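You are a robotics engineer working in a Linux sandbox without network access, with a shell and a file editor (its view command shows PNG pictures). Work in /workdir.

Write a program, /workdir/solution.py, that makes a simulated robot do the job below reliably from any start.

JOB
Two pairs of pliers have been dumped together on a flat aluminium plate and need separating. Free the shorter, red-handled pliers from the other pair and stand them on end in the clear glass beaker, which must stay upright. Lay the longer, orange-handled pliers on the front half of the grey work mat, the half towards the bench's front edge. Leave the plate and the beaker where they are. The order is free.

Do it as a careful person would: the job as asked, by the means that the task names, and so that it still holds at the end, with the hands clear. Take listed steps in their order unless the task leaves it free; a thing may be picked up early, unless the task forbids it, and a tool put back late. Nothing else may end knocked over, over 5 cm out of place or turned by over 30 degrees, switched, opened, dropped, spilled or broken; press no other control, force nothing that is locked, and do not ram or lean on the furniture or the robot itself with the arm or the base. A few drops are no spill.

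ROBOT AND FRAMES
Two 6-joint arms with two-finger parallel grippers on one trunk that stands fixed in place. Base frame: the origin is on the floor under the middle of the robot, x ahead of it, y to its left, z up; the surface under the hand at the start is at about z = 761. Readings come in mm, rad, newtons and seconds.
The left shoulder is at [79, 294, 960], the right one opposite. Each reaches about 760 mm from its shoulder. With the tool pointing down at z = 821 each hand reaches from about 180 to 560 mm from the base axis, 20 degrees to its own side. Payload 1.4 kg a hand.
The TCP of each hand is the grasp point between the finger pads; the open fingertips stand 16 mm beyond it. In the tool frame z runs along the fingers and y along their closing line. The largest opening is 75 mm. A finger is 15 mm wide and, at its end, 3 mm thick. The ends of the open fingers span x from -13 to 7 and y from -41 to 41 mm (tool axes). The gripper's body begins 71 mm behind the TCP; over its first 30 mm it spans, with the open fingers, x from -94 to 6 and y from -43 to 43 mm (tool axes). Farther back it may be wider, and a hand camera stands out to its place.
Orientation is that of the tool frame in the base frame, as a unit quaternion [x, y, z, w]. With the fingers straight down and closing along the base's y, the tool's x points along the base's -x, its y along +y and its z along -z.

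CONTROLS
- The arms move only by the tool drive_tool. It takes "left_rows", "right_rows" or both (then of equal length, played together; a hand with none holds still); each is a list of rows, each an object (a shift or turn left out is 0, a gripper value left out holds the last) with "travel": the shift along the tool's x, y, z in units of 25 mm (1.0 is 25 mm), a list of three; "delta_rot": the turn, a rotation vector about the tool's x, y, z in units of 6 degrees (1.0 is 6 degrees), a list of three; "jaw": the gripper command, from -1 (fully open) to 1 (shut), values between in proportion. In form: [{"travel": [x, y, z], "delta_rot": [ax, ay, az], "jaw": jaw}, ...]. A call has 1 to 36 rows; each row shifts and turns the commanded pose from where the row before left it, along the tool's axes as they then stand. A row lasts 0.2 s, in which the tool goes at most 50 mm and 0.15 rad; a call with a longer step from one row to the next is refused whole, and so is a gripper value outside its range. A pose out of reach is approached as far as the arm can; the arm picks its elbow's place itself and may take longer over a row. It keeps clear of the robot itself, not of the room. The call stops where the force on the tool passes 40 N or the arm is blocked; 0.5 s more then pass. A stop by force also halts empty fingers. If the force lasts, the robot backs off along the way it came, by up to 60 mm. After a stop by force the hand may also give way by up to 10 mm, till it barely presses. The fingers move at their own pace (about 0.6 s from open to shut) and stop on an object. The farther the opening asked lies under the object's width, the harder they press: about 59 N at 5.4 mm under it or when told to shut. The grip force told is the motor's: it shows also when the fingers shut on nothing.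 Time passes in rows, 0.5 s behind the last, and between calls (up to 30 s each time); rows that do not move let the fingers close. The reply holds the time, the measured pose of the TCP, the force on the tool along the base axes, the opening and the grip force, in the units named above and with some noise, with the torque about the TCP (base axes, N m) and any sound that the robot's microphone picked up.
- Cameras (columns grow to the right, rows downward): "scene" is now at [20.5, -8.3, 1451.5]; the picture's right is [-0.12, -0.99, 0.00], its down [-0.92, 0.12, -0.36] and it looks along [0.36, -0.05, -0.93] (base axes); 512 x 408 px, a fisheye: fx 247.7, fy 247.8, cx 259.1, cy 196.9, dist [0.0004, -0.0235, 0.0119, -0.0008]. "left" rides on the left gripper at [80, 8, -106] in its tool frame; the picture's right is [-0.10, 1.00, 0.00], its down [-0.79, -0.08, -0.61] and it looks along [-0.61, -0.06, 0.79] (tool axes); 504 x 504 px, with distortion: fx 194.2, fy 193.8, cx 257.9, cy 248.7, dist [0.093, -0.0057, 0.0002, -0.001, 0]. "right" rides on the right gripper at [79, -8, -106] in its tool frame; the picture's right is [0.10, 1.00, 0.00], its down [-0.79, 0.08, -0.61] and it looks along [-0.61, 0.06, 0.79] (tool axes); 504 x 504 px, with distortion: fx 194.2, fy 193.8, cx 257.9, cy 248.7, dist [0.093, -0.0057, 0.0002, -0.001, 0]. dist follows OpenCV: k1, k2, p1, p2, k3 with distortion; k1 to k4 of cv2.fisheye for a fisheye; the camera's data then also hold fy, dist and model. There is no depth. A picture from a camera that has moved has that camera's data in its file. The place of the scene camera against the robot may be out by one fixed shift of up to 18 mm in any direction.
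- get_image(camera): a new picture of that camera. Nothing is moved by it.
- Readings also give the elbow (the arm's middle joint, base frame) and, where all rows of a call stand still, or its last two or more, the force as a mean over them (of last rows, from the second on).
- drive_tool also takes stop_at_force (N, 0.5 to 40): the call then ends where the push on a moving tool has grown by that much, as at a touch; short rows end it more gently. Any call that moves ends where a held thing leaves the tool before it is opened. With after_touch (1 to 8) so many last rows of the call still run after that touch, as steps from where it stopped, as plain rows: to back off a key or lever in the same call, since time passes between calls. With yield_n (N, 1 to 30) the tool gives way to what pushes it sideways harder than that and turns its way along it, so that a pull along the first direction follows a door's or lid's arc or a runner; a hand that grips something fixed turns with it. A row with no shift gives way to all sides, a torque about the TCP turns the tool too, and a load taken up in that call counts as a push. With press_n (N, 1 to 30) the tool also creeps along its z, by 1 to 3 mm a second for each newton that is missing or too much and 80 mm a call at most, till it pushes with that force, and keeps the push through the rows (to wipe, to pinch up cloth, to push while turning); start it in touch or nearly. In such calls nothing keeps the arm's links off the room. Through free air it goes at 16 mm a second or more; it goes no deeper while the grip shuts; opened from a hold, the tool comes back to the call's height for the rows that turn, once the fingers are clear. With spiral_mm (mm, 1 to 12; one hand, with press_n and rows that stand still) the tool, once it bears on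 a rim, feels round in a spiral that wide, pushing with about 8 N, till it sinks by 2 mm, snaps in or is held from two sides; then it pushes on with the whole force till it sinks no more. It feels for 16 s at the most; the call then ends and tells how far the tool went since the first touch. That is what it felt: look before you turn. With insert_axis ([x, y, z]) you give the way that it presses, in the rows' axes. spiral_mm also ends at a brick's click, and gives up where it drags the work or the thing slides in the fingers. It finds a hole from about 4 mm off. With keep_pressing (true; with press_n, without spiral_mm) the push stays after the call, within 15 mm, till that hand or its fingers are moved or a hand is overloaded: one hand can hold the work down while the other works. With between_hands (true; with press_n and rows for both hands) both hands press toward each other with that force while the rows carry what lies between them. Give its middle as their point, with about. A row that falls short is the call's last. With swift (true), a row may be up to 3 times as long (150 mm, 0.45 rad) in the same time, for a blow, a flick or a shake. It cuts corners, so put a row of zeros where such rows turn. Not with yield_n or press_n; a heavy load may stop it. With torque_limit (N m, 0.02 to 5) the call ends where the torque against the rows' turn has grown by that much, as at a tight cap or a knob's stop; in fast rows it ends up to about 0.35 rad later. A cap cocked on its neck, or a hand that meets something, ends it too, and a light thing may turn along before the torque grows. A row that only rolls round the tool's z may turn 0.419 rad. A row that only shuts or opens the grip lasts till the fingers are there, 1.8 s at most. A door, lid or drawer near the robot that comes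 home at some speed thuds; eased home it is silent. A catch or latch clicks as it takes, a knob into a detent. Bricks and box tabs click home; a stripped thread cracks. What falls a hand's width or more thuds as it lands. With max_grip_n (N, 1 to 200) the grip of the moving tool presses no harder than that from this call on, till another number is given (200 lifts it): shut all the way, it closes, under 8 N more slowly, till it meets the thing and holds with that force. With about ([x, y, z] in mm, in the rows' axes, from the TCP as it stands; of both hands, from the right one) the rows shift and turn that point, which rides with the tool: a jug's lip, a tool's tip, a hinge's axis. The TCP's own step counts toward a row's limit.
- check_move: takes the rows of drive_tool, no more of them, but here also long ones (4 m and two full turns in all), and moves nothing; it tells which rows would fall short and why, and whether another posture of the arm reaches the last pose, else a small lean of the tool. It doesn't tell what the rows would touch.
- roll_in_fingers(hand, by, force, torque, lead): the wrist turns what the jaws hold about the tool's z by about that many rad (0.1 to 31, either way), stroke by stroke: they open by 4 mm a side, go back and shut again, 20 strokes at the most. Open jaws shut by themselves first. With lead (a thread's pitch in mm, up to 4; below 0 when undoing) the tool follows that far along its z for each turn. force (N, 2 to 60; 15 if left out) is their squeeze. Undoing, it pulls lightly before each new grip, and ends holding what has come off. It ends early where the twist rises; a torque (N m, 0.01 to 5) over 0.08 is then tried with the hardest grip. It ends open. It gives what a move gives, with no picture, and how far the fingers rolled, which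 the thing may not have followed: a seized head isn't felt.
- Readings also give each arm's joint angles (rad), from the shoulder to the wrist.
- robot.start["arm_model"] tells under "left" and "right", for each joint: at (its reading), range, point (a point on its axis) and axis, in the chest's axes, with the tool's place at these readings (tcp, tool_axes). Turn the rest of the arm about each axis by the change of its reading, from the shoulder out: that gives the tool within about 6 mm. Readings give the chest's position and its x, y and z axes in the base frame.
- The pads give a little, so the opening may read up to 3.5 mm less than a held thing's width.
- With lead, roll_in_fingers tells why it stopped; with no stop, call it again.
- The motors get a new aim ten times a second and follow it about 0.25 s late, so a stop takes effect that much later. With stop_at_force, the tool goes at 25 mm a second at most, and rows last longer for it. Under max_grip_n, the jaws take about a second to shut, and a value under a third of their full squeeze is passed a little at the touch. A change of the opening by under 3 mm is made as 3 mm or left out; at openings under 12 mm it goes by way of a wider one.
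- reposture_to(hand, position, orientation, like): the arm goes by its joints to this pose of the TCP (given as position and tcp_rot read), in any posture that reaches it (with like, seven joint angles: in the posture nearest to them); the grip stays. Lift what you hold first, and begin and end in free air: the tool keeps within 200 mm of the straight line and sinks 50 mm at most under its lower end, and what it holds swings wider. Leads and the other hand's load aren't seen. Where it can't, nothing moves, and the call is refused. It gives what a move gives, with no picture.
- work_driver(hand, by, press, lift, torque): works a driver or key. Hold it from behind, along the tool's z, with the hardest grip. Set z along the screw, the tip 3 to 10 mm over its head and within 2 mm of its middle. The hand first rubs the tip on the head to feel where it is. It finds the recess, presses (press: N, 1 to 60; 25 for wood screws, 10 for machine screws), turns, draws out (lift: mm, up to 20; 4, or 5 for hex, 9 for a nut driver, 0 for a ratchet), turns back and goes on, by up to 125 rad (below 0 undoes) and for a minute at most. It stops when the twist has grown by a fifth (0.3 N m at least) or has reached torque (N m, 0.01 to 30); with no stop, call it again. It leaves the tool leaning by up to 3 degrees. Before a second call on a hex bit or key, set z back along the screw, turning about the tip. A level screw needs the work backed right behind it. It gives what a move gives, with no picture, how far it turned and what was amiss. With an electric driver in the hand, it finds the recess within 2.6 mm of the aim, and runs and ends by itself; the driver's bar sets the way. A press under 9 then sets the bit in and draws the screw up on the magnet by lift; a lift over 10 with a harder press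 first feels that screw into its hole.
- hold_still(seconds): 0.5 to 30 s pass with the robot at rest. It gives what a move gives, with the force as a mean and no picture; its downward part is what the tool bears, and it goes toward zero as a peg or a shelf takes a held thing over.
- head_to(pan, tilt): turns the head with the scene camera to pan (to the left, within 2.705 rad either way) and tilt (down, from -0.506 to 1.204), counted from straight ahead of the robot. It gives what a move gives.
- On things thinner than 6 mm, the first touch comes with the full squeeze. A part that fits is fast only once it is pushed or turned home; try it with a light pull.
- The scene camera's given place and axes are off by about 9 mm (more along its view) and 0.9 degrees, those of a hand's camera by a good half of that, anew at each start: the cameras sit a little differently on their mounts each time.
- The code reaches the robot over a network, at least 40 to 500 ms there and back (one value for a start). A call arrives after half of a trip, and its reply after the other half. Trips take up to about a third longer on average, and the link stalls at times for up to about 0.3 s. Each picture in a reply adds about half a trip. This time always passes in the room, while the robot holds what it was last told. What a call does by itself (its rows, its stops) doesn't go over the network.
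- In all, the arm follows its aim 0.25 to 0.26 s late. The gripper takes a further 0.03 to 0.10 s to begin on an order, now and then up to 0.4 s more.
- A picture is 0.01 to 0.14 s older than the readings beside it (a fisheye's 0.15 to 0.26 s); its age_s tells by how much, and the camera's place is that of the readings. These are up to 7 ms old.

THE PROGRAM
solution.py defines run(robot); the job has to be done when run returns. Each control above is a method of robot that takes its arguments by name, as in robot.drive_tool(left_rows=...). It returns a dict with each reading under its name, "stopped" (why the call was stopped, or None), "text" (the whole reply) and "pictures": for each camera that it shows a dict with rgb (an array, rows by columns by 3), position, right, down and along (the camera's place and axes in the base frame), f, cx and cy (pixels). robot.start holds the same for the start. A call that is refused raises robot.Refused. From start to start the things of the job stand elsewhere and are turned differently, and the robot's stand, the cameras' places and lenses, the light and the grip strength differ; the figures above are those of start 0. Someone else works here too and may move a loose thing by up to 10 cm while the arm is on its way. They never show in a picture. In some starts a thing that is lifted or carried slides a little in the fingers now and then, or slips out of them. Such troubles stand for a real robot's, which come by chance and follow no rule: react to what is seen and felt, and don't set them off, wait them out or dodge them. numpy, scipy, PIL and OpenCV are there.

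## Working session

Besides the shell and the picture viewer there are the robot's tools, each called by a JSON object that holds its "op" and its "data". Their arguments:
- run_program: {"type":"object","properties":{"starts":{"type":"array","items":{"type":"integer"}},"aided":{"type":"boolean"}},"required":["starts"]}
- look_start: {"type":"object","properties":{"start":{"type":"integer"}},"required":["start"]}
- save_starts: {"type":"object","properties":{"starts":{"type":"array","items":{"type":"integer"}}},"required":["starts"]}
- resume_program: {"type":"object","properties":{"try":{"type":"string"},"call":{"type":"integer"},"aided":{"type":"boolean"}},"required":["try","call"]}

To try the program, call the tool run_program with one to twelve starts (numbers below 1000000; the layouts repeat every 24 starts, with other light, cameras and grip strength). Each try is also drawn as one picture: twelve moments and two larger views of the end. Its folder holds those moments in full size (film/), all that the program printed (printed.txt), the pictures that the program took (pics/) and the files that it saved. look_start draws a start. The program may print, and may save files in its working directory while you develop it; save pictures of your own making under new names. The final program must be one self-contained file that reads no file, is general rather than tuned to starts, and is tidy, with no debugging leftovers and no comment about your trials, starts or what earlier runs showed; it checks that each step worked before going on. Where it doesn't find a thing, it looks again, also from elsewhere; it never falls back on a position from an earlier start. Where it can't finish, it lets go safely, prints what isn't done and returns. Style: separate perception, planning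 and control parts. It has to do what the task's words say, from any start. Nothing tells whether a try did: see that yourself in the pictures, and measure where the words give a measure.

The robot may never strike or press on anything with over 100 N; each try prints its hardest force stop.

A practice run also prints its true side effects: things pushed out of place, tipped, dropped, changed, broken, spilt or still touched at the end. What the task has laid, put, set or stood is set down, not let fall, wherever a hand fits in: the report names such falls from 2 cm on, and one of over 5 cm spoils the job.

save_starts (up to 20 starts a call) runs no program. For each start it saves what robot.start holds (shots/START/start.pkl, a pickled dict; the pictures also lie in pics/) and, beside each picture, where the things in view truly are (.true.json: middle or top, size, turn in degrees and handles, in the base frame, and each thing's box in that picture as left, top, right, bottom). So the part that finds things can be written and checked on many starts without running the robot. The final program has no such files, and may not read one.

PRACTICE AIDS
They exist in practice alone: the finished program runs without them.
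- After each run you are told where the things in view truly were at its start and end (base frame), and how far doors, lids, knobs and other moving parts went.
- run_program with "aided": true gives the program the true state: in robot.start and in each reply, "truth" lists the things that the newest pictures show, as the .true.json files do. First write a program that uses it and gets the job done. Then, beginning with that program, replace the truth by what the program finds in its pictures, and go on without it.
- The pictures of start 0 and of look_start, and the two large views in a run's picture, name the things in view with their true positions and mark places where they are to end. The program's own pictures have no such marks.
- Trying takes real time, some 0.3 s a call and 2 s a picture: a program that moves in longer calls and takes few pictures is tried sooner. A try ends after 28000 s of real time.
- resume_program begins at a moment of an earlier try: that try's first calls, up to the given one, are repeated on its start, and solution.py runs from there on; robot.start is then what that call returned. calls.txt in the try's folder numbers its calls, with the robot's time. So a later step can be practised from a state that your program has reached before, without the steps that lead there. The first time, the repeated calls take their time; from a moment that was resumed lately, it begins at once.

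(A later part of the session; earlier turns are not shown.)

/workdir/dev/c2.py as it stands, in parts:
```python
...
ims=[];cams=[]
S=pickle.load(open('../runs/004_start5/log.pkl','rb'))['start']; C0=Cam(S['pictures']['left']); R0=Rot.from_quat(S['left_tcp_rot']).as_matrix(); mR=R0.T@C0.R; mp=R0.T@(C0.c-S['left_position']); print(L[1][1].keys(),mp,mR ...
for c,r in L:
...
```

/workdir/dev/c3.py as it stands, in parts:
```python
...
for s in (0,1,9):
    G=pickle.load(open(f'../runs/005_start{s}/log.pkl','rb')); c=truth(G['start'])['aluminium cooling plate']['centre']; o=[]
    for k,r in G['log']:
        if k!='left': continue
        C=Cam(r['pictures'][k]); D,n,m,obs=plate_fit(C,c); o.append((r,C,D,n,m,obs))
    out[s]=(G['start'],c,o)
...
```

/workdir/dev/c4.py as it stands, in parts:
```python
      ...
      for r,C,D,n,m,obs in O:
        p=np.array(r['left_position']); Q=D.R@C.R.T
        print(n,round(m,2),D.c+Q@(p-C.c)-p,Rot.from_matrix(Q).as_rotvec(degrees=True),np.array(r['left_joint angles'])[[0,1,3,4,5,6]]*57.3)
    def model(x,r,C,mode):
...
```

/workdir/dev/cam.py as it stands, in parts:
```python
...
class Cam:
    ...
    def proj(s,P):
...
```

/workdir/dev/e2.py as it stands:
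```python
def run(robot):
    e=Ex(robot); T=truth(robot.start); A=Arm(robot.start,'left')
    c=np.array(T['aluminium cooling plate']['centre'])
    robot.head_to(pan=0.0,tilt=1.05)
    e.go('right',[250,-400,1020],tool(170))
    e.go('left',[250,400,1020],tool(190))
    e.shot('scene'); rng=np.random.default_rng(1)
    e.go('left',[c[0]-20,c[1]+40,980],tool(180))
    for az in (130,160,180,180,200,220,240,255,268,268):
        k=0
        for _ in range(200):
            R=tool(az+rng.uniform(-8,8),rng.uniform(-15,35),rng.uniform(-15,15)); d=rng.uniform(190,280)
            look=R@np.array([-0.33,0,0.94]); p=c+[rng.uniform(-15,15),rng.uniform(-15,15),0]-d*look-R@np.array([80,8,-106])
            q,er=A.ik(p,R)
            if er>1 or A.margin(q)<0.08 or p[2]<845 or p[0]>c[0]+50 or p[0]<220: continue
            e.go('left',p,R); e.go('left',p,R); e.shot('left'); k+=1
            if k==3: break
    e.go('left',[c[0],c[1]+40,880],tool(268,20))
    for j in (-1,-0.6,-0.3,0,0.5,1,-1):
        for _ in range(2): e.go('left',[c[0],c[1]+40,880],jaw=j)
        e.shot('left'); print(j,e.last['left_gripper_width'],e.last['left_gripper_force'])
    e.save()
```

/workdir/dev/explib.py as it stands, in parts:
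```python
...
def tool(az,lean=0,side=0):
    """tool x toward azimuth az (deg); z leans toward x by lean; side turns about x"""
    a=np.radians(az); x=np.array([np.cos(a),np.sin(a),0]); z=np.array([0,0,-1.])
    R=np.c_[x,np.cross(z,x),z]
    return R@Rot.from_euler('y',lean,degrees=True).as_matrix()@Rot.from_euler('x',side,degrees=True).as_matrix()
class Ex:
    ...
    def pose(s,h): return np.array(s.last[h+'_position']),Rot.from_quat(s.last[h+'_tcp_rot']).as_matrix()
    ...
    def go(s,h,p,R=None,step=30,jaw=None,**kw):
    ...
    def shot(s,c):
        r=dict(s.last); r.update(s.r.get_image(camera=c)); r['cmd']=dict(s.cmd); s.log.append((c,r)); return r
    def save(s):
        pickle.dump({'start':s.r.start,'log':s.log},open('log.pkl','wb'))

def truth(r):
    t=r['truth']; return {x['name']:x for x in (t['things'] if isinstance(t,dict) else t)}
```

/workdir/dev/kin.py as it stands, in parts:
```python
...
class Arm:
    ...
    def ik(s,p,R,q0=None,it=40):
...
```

View /workdir/dev/a.png

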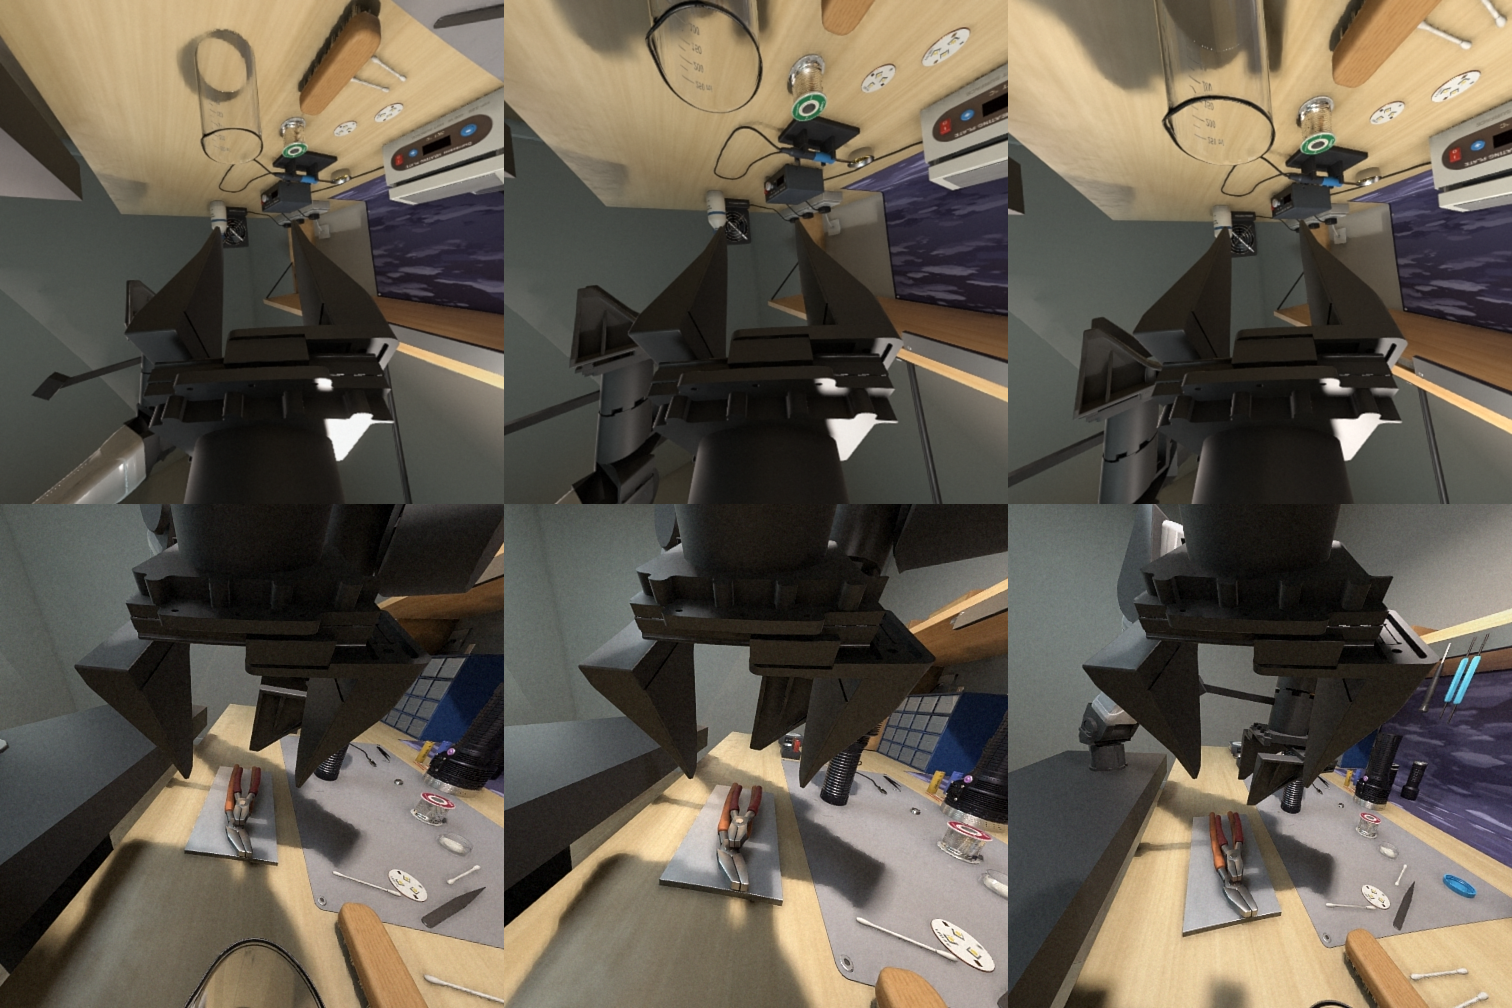

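```bash
cd /workdir/dev
cat > c6.py <<'E'
import pickle; from pl import *; from PIL import Image
np.set_printoptions(precision=1,suppress=True,linewidth=200)
F=pickle.load(open('fits.pkl','rb'))
def maps(rgb):
    f=gaussian_filter(rgb.astype(np.float32),(0.6,0.6,0))+8
    a=np.log(f[...,0]/f[...,1]); b=np.log(f[...,1]/f[...,2]); return a-b,np.minimum(a,b+0.1)
V=[]
for s,(st,c,o) in F.items():
    for r,C,D,n,m,_ in o[:31]:
        if n>112: V.append((D,np.array([c[0],c[1],0.]),maps(D.rgb)))
from scipy.interpolate import CubicSpline
K=5
def contour(x,eye):
    # x: yaw,pitch,roll,px,pz,start,end,b,cap, then y+ (K), y- (K), a (K);  frame x toward head
    R=Rot.from_euler('ZYX',x[:3],degrees=True).as_matrix(); p=np.array([x[3],40,x[4]])
    e=(eye-p)@R; u=np.linspace(0,1,K); t=np.linspace(0.04,0.93,20); P=[];N=[]
    for k in (0,1):
        Y=CubicSpline(u,x[9+k*K:9+k*K+K]); Aa=CubicSpline(u,x[9+2*K:9+3*K]); L=x[6]-x[5]
        c=np.c_[x[5]+L*t,Y(t),0*t]; T=np.c_[L+0*t,Y(t,1),0*t]; n=np.cross(T,c-e); n/=np.linalg.norm(n,axis=1)[:,None]
        M=np.c_[Aa(t),Aa(t),x[7]+0*t]**2; d=M*n/np.sqrt((M*n*n).sum(1))[:,None]
        P+=[c+d,c-d];N+=[n,-n]
        ce=np.array([x[6]+x[8],Y(1),0]); v=(ce-e)/np.linalg.norm(ce-e); ax=-np.array([1.,0,0]); ax=ax-v*(ax@v); ax/=np.linalg.norm(ax); sd=np.cross(v,ax)
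        n=np.array([ax*np.cos(a)+sd*np.sin(a) for a in(-.6,-.2,.2,.6)]); M=np.array([x[8],Aa(1),x[7]])**2
        P.append(ce+M*n/np.sqrt((M*n*n).sum(1))[:,None]);N.append(n)
        P.append(np.array([[x[5],Y(0)+o,x[7]*.7] for o in(-2,0,2)]));N.append(np.tile([1.,0,0],(3,1)))
    return np.vstack(P)@R.T+p,np.vstack(N)@R.T
res={}
for name,mi,x in (('red',0,np.r_[-91,0,7,9,790,44,-51,7,4, 13,18,20,20,19, -13,-18,-20,-20,-19, 7.5,6.5,6,6,6]),
               ('orange',1,np.r_[-90,0,0,0,776,85,-80,7,4, 8,16,20,21,21, -10,-16,-20,-21,-21, 7.5,6.5,6,6,6])):
    x0=x.copy()
    for rng in (5,4,3,2,2,2):
        obs=[]
        for D,c,m in V:
            P,N=contour(x,D.c-c); uv=D.proj(P+c); n=D.proj(P+c+N*.5)-uv; n/=np.linalg.norm(n,axis=1)[:,None]
            s=np.arange(-rng-2,rng+2.01,.25); q=uv[:,None]+s[None,:,None]*n[:,None]
            pr=map_coordinates(m[mi],[q[...,1],q[...,0]],order=1,cval=np.nan); g=-gaussian_filter1d(pr,3,axis=1,order=1)
            ok=np.isfinite(g).all(1); g=np.nan_to_num(g); k=g[:,8:-8].argmax(1)+8; i=np.arange(len(k)); ok&=g[i,k]>0.02
            ok&=pr[i,k-7]>(0.35 if mi==0 else .38)
            if mi==1:
                rr=map_coordinates(m[0],[q[...,1],q[...,0]],order=1); ok&=rr.max(1)<0.3
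            obs.append((D,c,ok,(uv+s[k][:,None]*n)[ok],n[ok]))
        def f(x):
            o=[((D.proj(contour(x,D.c-c)[0][ok]+c)-t)*n).sum(1) for D,c,ok,t,n in obs]
            sym=(x[9:9+K]+x[9+K:9+2*K])
            return np.concatenate(o+[(x-x0)*.1,sym[2:]*5,sym[:2]*.5])
        sol=least_squares(f,x,loss='soft_l1',f_scale=.5,max_nfev=6); x=sol.x
    print(name,'pose',x[:5],'start,end,b,cap',x[5:9],'\n y+',x[9:14],'\n y-',x[14:19],'\n a',x[19:],'mad',np.median(np.abs(sol.fun)),len(sol.fun)); res[name]=x
ims=[]
for D,c,m in V[3::9][:4]:
    uv=D.proj(c+[0,30,780]); o=np.clip(uv-110,0,284).astype(int); im=cv2.resize(D.rgb[o[1]:o[1]+220,o[0]:o[0]+220],None,fx=2,fy=2,interpolation=cv2.INTER_CUBIC)
    for nm,col in(('red',(0,255,0)),('orange',(0,0,255))):
        for p in (D.proj(contour(res[nm],D.c-c)[0]+c)-o+.5)*2-.5: cv2.circle(im,tuple(np.round(p).astype(int)),1,col,-1)
    ims.append(im)
Image.fromarray(np.hstack(ims)).save('a.png')
E
time python3 c6.py
```

```text
red pose [-91.4  -2.3   7.6   8.6 791. ] start,end,b,cap [ 51.2 -50.6  -0.1   5.6] 
 y+ [13.2 17.6 20.3 20.8 20.3] 
 y- [-13.3 -17.8 -20.3 -20.8 -20.4] 
 a [8.5 6.8 6.4 6.4 6.1] mad 0.2536753546968456 3948
orange pose [-90.   -1.   -0.5   0.2 777.4] start,end,b,cap [ 87.6 -80.3   4.5   6. ] 
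 y+ [13.3 19.1 22.1 22.6 21.7] 
 y- [-14.1 -18.9 -22.2 -22.4 -21.7] 
 a [9.  7.  6.2 6.4 6.2] mad 0.25706006085045546 1675
real	1m14.511s
user	1m18.259s
sys	0m0.314s
```

View /workdir/dev/a.png

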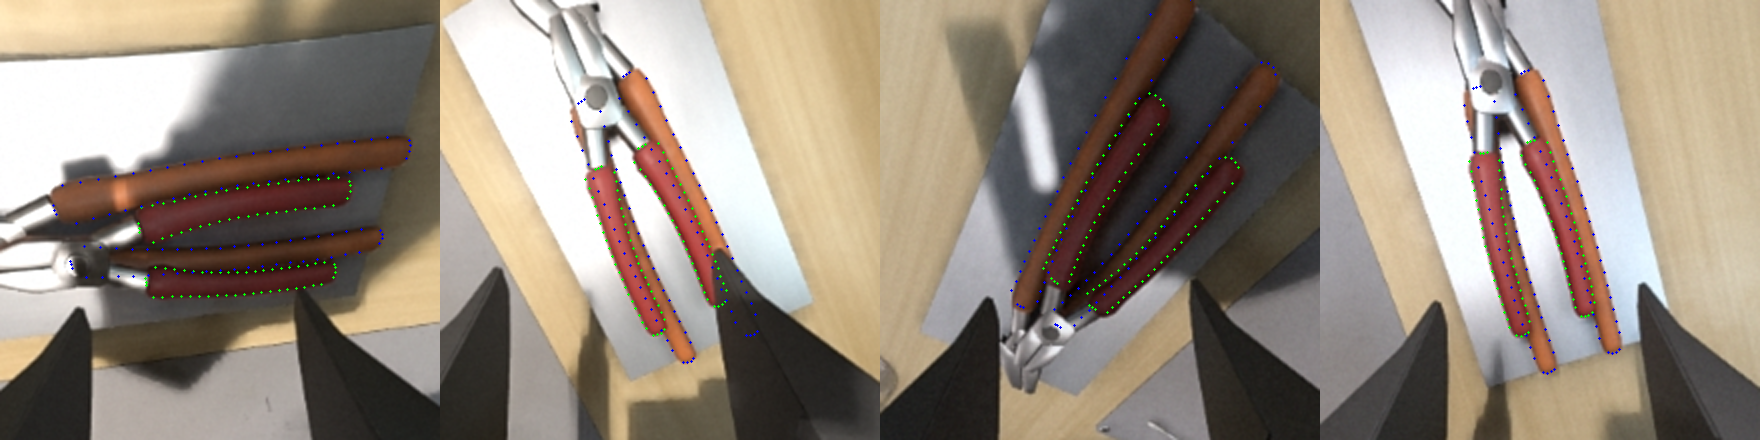

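```bash
cd /workdir/dev
cat > c7.py <<'E'
import pickle,glob; from pl import *; from kin import *; from PIL import Image
np.set_printoptions(precision=2,suppress=True,linewidth=200)
G=pickle.load(open('../runs/005_start1/log.pkl','rb'))['log']
ims=[]
for c,r in G[-7:][0:6:2]:
    im=r['pictures']['left']['rgb'][200:420,100:420]; im=(255*(im/255.)**.6).astype(np.uint8); im=cv2.resize(im,None,fx=2,fy=2,interpolation=cv2.INTER_CUBIC)
    for u in range(100,420,20): cv2.line(im,((u-100)*2,0),((u-100)*2,6),(0,255,0)); cv2.putText(im,str(u),((u-100)*2-10,16),0,.3,(0,0,255))
    for v in range(200,420,20): cv2.putText(im,'-'+str(v),(0,(v-200)*2+3),0,.3,(0,0,255))
    ims.append(im); print(r['left_gripper_width'])
Image.fromarray(np.hstack(ims)).save('a.png')
for s in (0,1,9):
    D=pickle.load(open(f'../runs/005_start{s}/log.pkl','rb')); A=Arm(D['start'],'left'); E=[];prev=None
    for c,r in D['log'][1:31]:
        q=np.array(r['left_joint angles'])[[0,1,3,4,5,6]]
        qr,_=A.ik(np.array(r['left_position']),Rot.from_quat(r['left_tcp_rot']).as_matrix(),q); qc,_=A.ik(*r['cmd']['left'],q)
        if prev is not None: E.append((np.sign(qc-prev)*(np.abs(qc-prev)>.06),np.degrees(qc-qr)))
        prev=qc
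    S=np.array([e[0] for e in E]); V=np.array([e[1] for e in E])
    for sg in(1,-1): print(s,sg,np.array([V[S[:,j]==sg,j].mean() for j in range(6)]),np.array([V[S[:,j]==sg,j].std() for j in range(6)]))
E
python3 c7.py
```

```text
75.0
49.0
19.0
0 1 [0.22 0.67 0.44 0.45 0.33 0.32] [0.09 0.24 0.31 0.28 0.13 0.13]
0 -1 [-0.14 -0.72 -0.6  -0.27 -0.28 -0.24] [0.2  0.19 0.36 0.36 0.17 0.15]
1 1 [ 1.94  6.92 -6.9   5.26  0.54  1.57] [0.31 1.52 1.64 1.58 0.25 0.44]
1 -1 [  2.17   4.4  -12.26   2.01  -0.27   1.33] [0.39 0.95 2.58 0.81 0.22 0.67]
9 1 [0.15 0.67 0.53 0.23 0.35 0.21] [0.06 0.13 0.15 0.22 0.08 0.11]
9 -1 [-0.21 -0.78 -0.36 -0.38 -0.33 -0.34] [0.21 0.15 0.37 0.13 0.15 0.13]
```

View /workdir/dev/a.png

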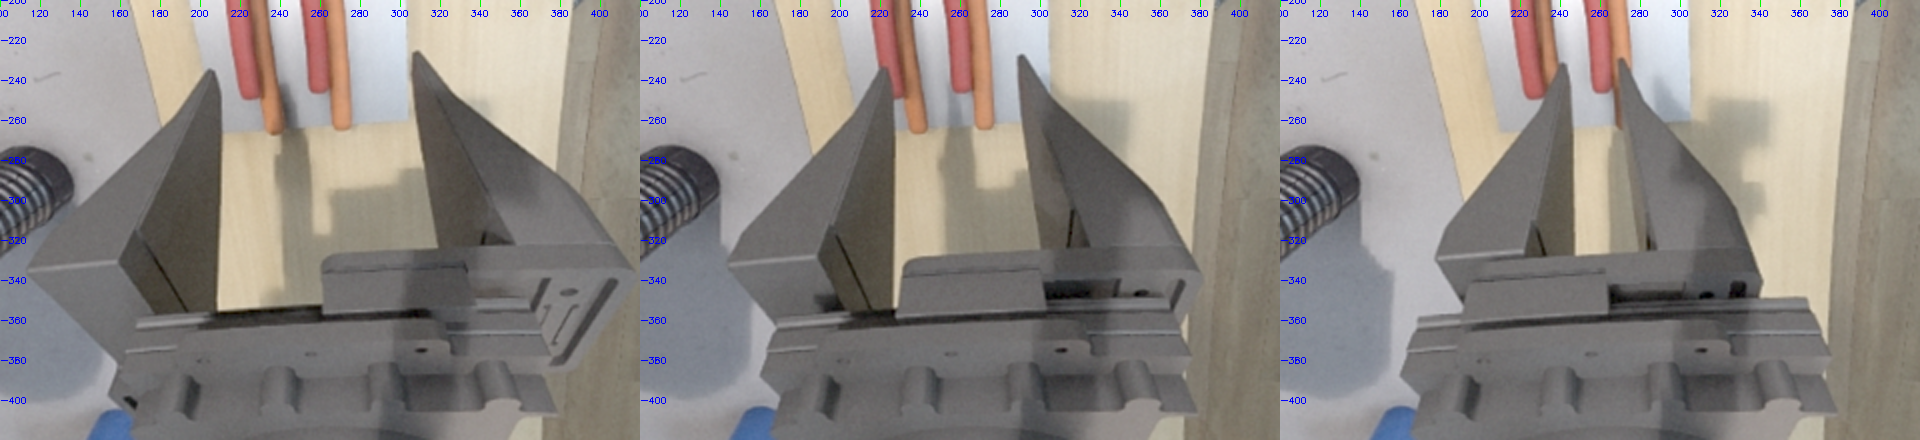

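```bash
cd /workdir/dev
cat > e4.py <<'E'
def run(robot):
    e=Ex(robot); T=truth(robot.start)
    c=np.array(T['aluminium cooling plate']['centre'])
    def settle(h,p,R,n=6):
        out=[]
        for i in range(n):
            e.cmd[h]=e.pose(h); e.go(h,p,R); pp,RR=e.pose(h); out.append(np.r_[pp-p,np.degrees(Rot.from_matrix(RR@R.T).magnitude())])
        print(np.round(out,1).tolist())
    e.go('right',[230,-400,1020],tool(170))
    e.go('left',[300,60,930],tool(180,0)); settle('left',np.array([300,60,930.]),tool(180))
    e.go('right',[330,-200,1000],tool(250,0))
    for p,R in (([310,-90,990],tool(270,-30)),([310,-70,1000],tool(270,-35))):
        e.go('right',p,R); e.go('right',p); e.shot('right')
    e.go('right',[330,-200,1000],tool(250,0)); e.go('right',[230,-400,1020],tool(170))
    for az,lean in ((268,25),(268,10),(90,-25),(180,0)):
        R=tool(az,lean); p=np.array([c[0]+8,c[1]+45,850.])
        if az==180: p=np.array([c[0]-45,c[1],850.])
        e.go('left',p+[0,0,60],tool(180)); e.go('left',p+[0,0,60],R); settle('left',p+[0,0,60],R,2); e.shot('left'); settle('left',p,R); e.shot('left')
        if az==268:
            p=p+[-55,0,0]; settle('left',p,R,2); e.go('left',p,R,jaw=0.7); e.go('left',p,R); 
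        elif az==90:
            p=p+[-55,0,0]; settle('left',p,R,2); e.go('left',p,R,jaw=0.7); e.go('left',p,R); 
        settle('left',p-[0,0,45],R); e.shot('left'); z=[]
        for i in range(16):
            q=e.cmd['left'][0]-[0,0,2.5]; e.go('left',q,R); z.append((round(e.last['left_position'][2],1),round(e.last['left_wrist_force'][2]),e.last['stopped']))
            if i in(6,9,12,15): e.shot('left')
        print(az,lean,[a[:2] if a[2] is None else a for a in z])
        e.go('left',p+[0,0,30],R); e.go('left',p+[0,0,60],R,jaw=-1)
    e.save()
E
cat kin.py explib.py e4.py > ../solution.py
```

```text
(no output)
```

{"op": "run_program", "data": {"starts": [5], "aided": true}}

```text
start 5: the program ran to its end; ended at 174 s after 193 calls; force stops 0; side effects: none; picture: runs/007_start5/film.png
truly, at the start (base frame, mm): pliers middle [370.0, 85.0, 789.0], turned -91.0 degrees; beaker top [338.0, -135.0, 765.0], turned 69.0 degrees; water pump pliers middle [370.0, 79.0, 777.0], turned -90.0 degrees; grey work mat top [580.0, 215.0, 762.0], turned -90.0 degrees; lab beaker middle [337.0, -137.0, 808.0], turned 69.0 degrees; big fan flashlight button middle [540.0, 238.0, 910.0], slid to -0.0 (shut 0.0, open 1.0); aluminium cooling plate middle [370.0, 80.0, 765.0], turned -90.0 degrees; big fan flashlight middle [573.0, 228.0, 882.0], turned 73.0 degrees; nail brush middle [510.0, -135.0, 778.0], turned -85.0 degrees; big fan flashlight tail cap middle [574.0, 228.0, 772.0], turned 73.0 degrees; solder spool middle [541.0, -246.0, 782.0], turned -60.0 degrees; cotton swab middle [545.0, -45.0, 764.0], turned -10.0 degrees; cotton swab middle [592.0, -144.0, 763.0], turned 4.0 degrees; cotton swab middle [596.0, -122.0, 763.0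], turned -3.0 degrees; led board middle [600.0, -35.0, 764.0], turned -90.0 degrees; battery pack middle [570.0, 475.0, 816.0], turned 60.0 degrees
truly, at the end (base frame, mm): pliers middle [372.0, 85.0, 787.0], turned -94.0 degrees; beaker top [338.0, -135.0, 765.0], turned 69.0 degrees; water pump pliers middle [370.0, 78.0, 777.0], turned -90.0 degrees; grey work mat top [580.0, 215.0, 762.0], turned -90.0 degrees; aluminium cooling plate middle [370.0, 79.0, 765.0], turned -90.0 degrees; lab beaker middle [337.0, -137.0, 808.0], turned 69.0 degrees; big fan flashlight button middle [540.0, 238.0, 910.0], slid to -0.0 (shut 0.0, open 1.0); big fan flashlight middle [573.0, 228.0, 882.0], turned 73.0 degrees; cotton swab middle [545.0, -45.0, 764.0], turned -10.0 degrees; big fan flashlight tail cap middle [574.0, 228.0, 772.0], turned 73.0 degrees; nail brush middle [510.0, -135.0, 778.0], turned -85.0 degrees; led board middle [600.0, -35.0, 764.0], turned -90.0 degrees; fine tweezers arm middle [634.0, -54.0, 765.0], turned to -0.0 degrees (shut 0.0, open 2.0); cotton swab middle [596.0, -122.0, 763.0], turned -3.0 degrees; cotton swab middle [592.0, -144.0, 763.0], turned 4.0 degrees; soldering iron cord middle [543.0, -450.0, 767.0]
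truly, parts that move: big fan flashlight button slides from 0 (shut) to 1 (open) mm: -0 at the start, -0 to -0 on the way, -0 at the end; fine tweezers arm turns from 0 (shut) to 2 (open) degrees: -0 at the start, -0 to -0 on the way, -0 at the end; big fan flashlight cooling fan turns from 0 (shut) to 360 (open) degrees: -0 at the start, -0 to -0 on the way, -0 at the end
[[0.6, -0.3, 0.7, 0.3], [0.7, -0.4, 0.7, 0.3], [-0.5, -1.3, 0.4, 0.3], [0.1, -0.5, -0.2, 0.2], [0.0, -0.7, -0.2, 0.3], [0.3, 0.0, -0.2, 0.1]]
[[0.2, -0.2, 0.5, 0.2], [-0.3, -0.2, -0.5, 0.4]]
[[2.6, -0.5, 7.9, 1.1], [0.0, 0.3, -0.9, 0.2], [-0.1, 0.0, -0.8, 0.2], [-0.2, 0.1, -0.9, 0.2], [-0.6, -0.6, -0.6, 0.2], [-0.4, -0.6, -1.0, 0.1]]
[[-1.4, 1.3, -0.9, 0.4], [-1.8, 0.7, -0.9, 0.4]]
[[3.9, -0.8, 5.1, 1.2], [-1.3, 0.6, -2.6, 0.5], [-0.8, 0.1, -2.3, 0.3], [-1.0, 0.3, -2.1, 0.6], [-0.3, -0.1, -0.3, 0.4], [-0.6, -0.2, -0.3, 0.3]]
268 25 [(804.6, 0), (804.7, 1), (803.7, 1), (801.0, 1), (798.7, 2), (796.4, 2), (794.8, 4), (794.5, 7), (794.3, 8), (794.2, 9), (793.8, 11), (793.5, 13), (793.4, 14), (793.0, 16), (792.8, 18), (792.6, 20)]
[[-0.8, 0.3, 0.5, 0.3], [-0.8, -0.2, 0.4, 0.2]]
[[4.4, -2.2, 6.7, 0.8], [-0.8, 0.4, -0.5, 0.2], [-0.8, 0.3, -0.6, 0.2], [-1.4, 0.8, -2.6, 0.7], [-0.4, -0.5, -2.0, 0.3], [0.5, 0.8, -1.6, 0.3]]
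[[1.0, 0.5, 1.3, 0.3], [0.7, 0.2, -0.2, 0.1]]
[[2.9, -1.0, 6.1, 0.9], [-0.8, 0.3, -1.5, 0.2], [-0.9, 0.8, -1.4, 0.3], [-1.9, 0.8, -1.7, 0.3], [-1.2, 0.5, -1.0, 0.3], [-0.6, -0.3, -0.2, 0.2]]
268 10 [(804.3, 2), (802.1, 0), (800.7, 2), (799.2, 2), (796.9, 2), (794.9, 2), (792.4, 3), (792.0, 5), (791.5, 7), (791.6, 9), (791.3, 11), (791.1, 13), (790.9, 16), (790.7, 18), (790.0, 20), (789.9, 22)]
[[-0.2, -0.7, -0.2, 0.3], [-1.0, 0.1, -0.4, 0.3]]
[[2.2, 0.2, 7.3, 0.9], [-0.3, 1.1, -0.7, 0.1], [-0.8, 0.2, -0.8, 0.2], [0.0, 0.2, -1.2, 0.4], [-1.8, 0.4, -1.2, 0.2], [-1.9, 0.0, -0.7, 0.3]]
[[3.4, -1.2, -1.1, 0.7], [-0.5, 0.6, -0.6, 0.4]]
[[1.9, -0.5, 5.1, 1.3], [-3.3, 1.4, -2.7, 0.7], [-1.0, 1.0, -1.7, 0.5], [0.3, 0.2, -0.7, 0.2], [0.2, -0.1, -0.5, 0.2], [1.4, -0.7, -0.2, 0.2]]
90 -25 [(804.1, -1), (803.4, 1), (802.5, 1), (800.0, 1), (797.7, 3), (795.0, 2), (791.8, 2), (791.2, 4), (791.0, 6), (790.8, 8), (790.4, 11), (790.2, 13), (789.9, 15), (789.8, 17), (789.5, 19), (789.2, 21)]
[[-0.5, 1.0, 0.1, 0.2], [-0.2, -0.3, 0.5, 0.2]]
[[2.4, -1.6, 2.8, 0.6], [0.1, 0.2, -0.5, 0.4], [-0.3, -0.8, -1.2, 0.2], [0.6, 0.5, -1.3, 0.2], [-1.4, 1.1, -1.0, 0.4], [-1.5, 0.8, -1.0, 0.5]]
[[3.9, -2.3, 5.3, 0.8], [-0.9, 0.7, -1.3, 0.3], [-2.1, 1.5, -2.7, 0.7], [-1.8, 1.0, -2.7, 0.6], [-0.5, 0.4, -1.6, 0.5], [-0.1, 0.0, -1.0, 0.3]]
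180 0 [(804.0, -1), (803.4, 0), (802.9, 2), (802.2, 1), (801.1, 1), (798.5, 1), (796.2, 1), (796.0, 3), (795.8, 5), (795.6, 7), (795.4, 7), (795.2, 8), (794.9, 10), (794.7, 11), (794.4, 12), (794.2, 13)]
```

```bash
cd /workdir/dev
python3 - <<'E'
import pickle,numpy as np,cv2
from PIL import Image
G=pickle.load(open('../runs/007_start5/log.pkl','rb'))['log']
ims=[r['pictures'][c]['rgb'][::-1,::-1] for c,r in G[:2]]
ims=[cv2.resize((255*(i[100:400,100:400]/255.)**.6).astype(np.uint8),None,fx=2,fy=2,interpolation=cv2.INTER_CUBIC) for i in ims]
H=pickle.load(open('../runs/006_start0/log.pkl','rb'))['log']; i=H[5][1]['pictures']['left']['rgb'][300:500,30:230][::-1,::-1]
ims.append(cv2.resize((255*(i/255.)**.6).astype(np.uint8),None,fx=3,fy=3,interpolation=cv2.INTER_CUBIC))
Image.fromarray(np.hstack(ims)).save('a.png')
E
```

```text
(no output)
```

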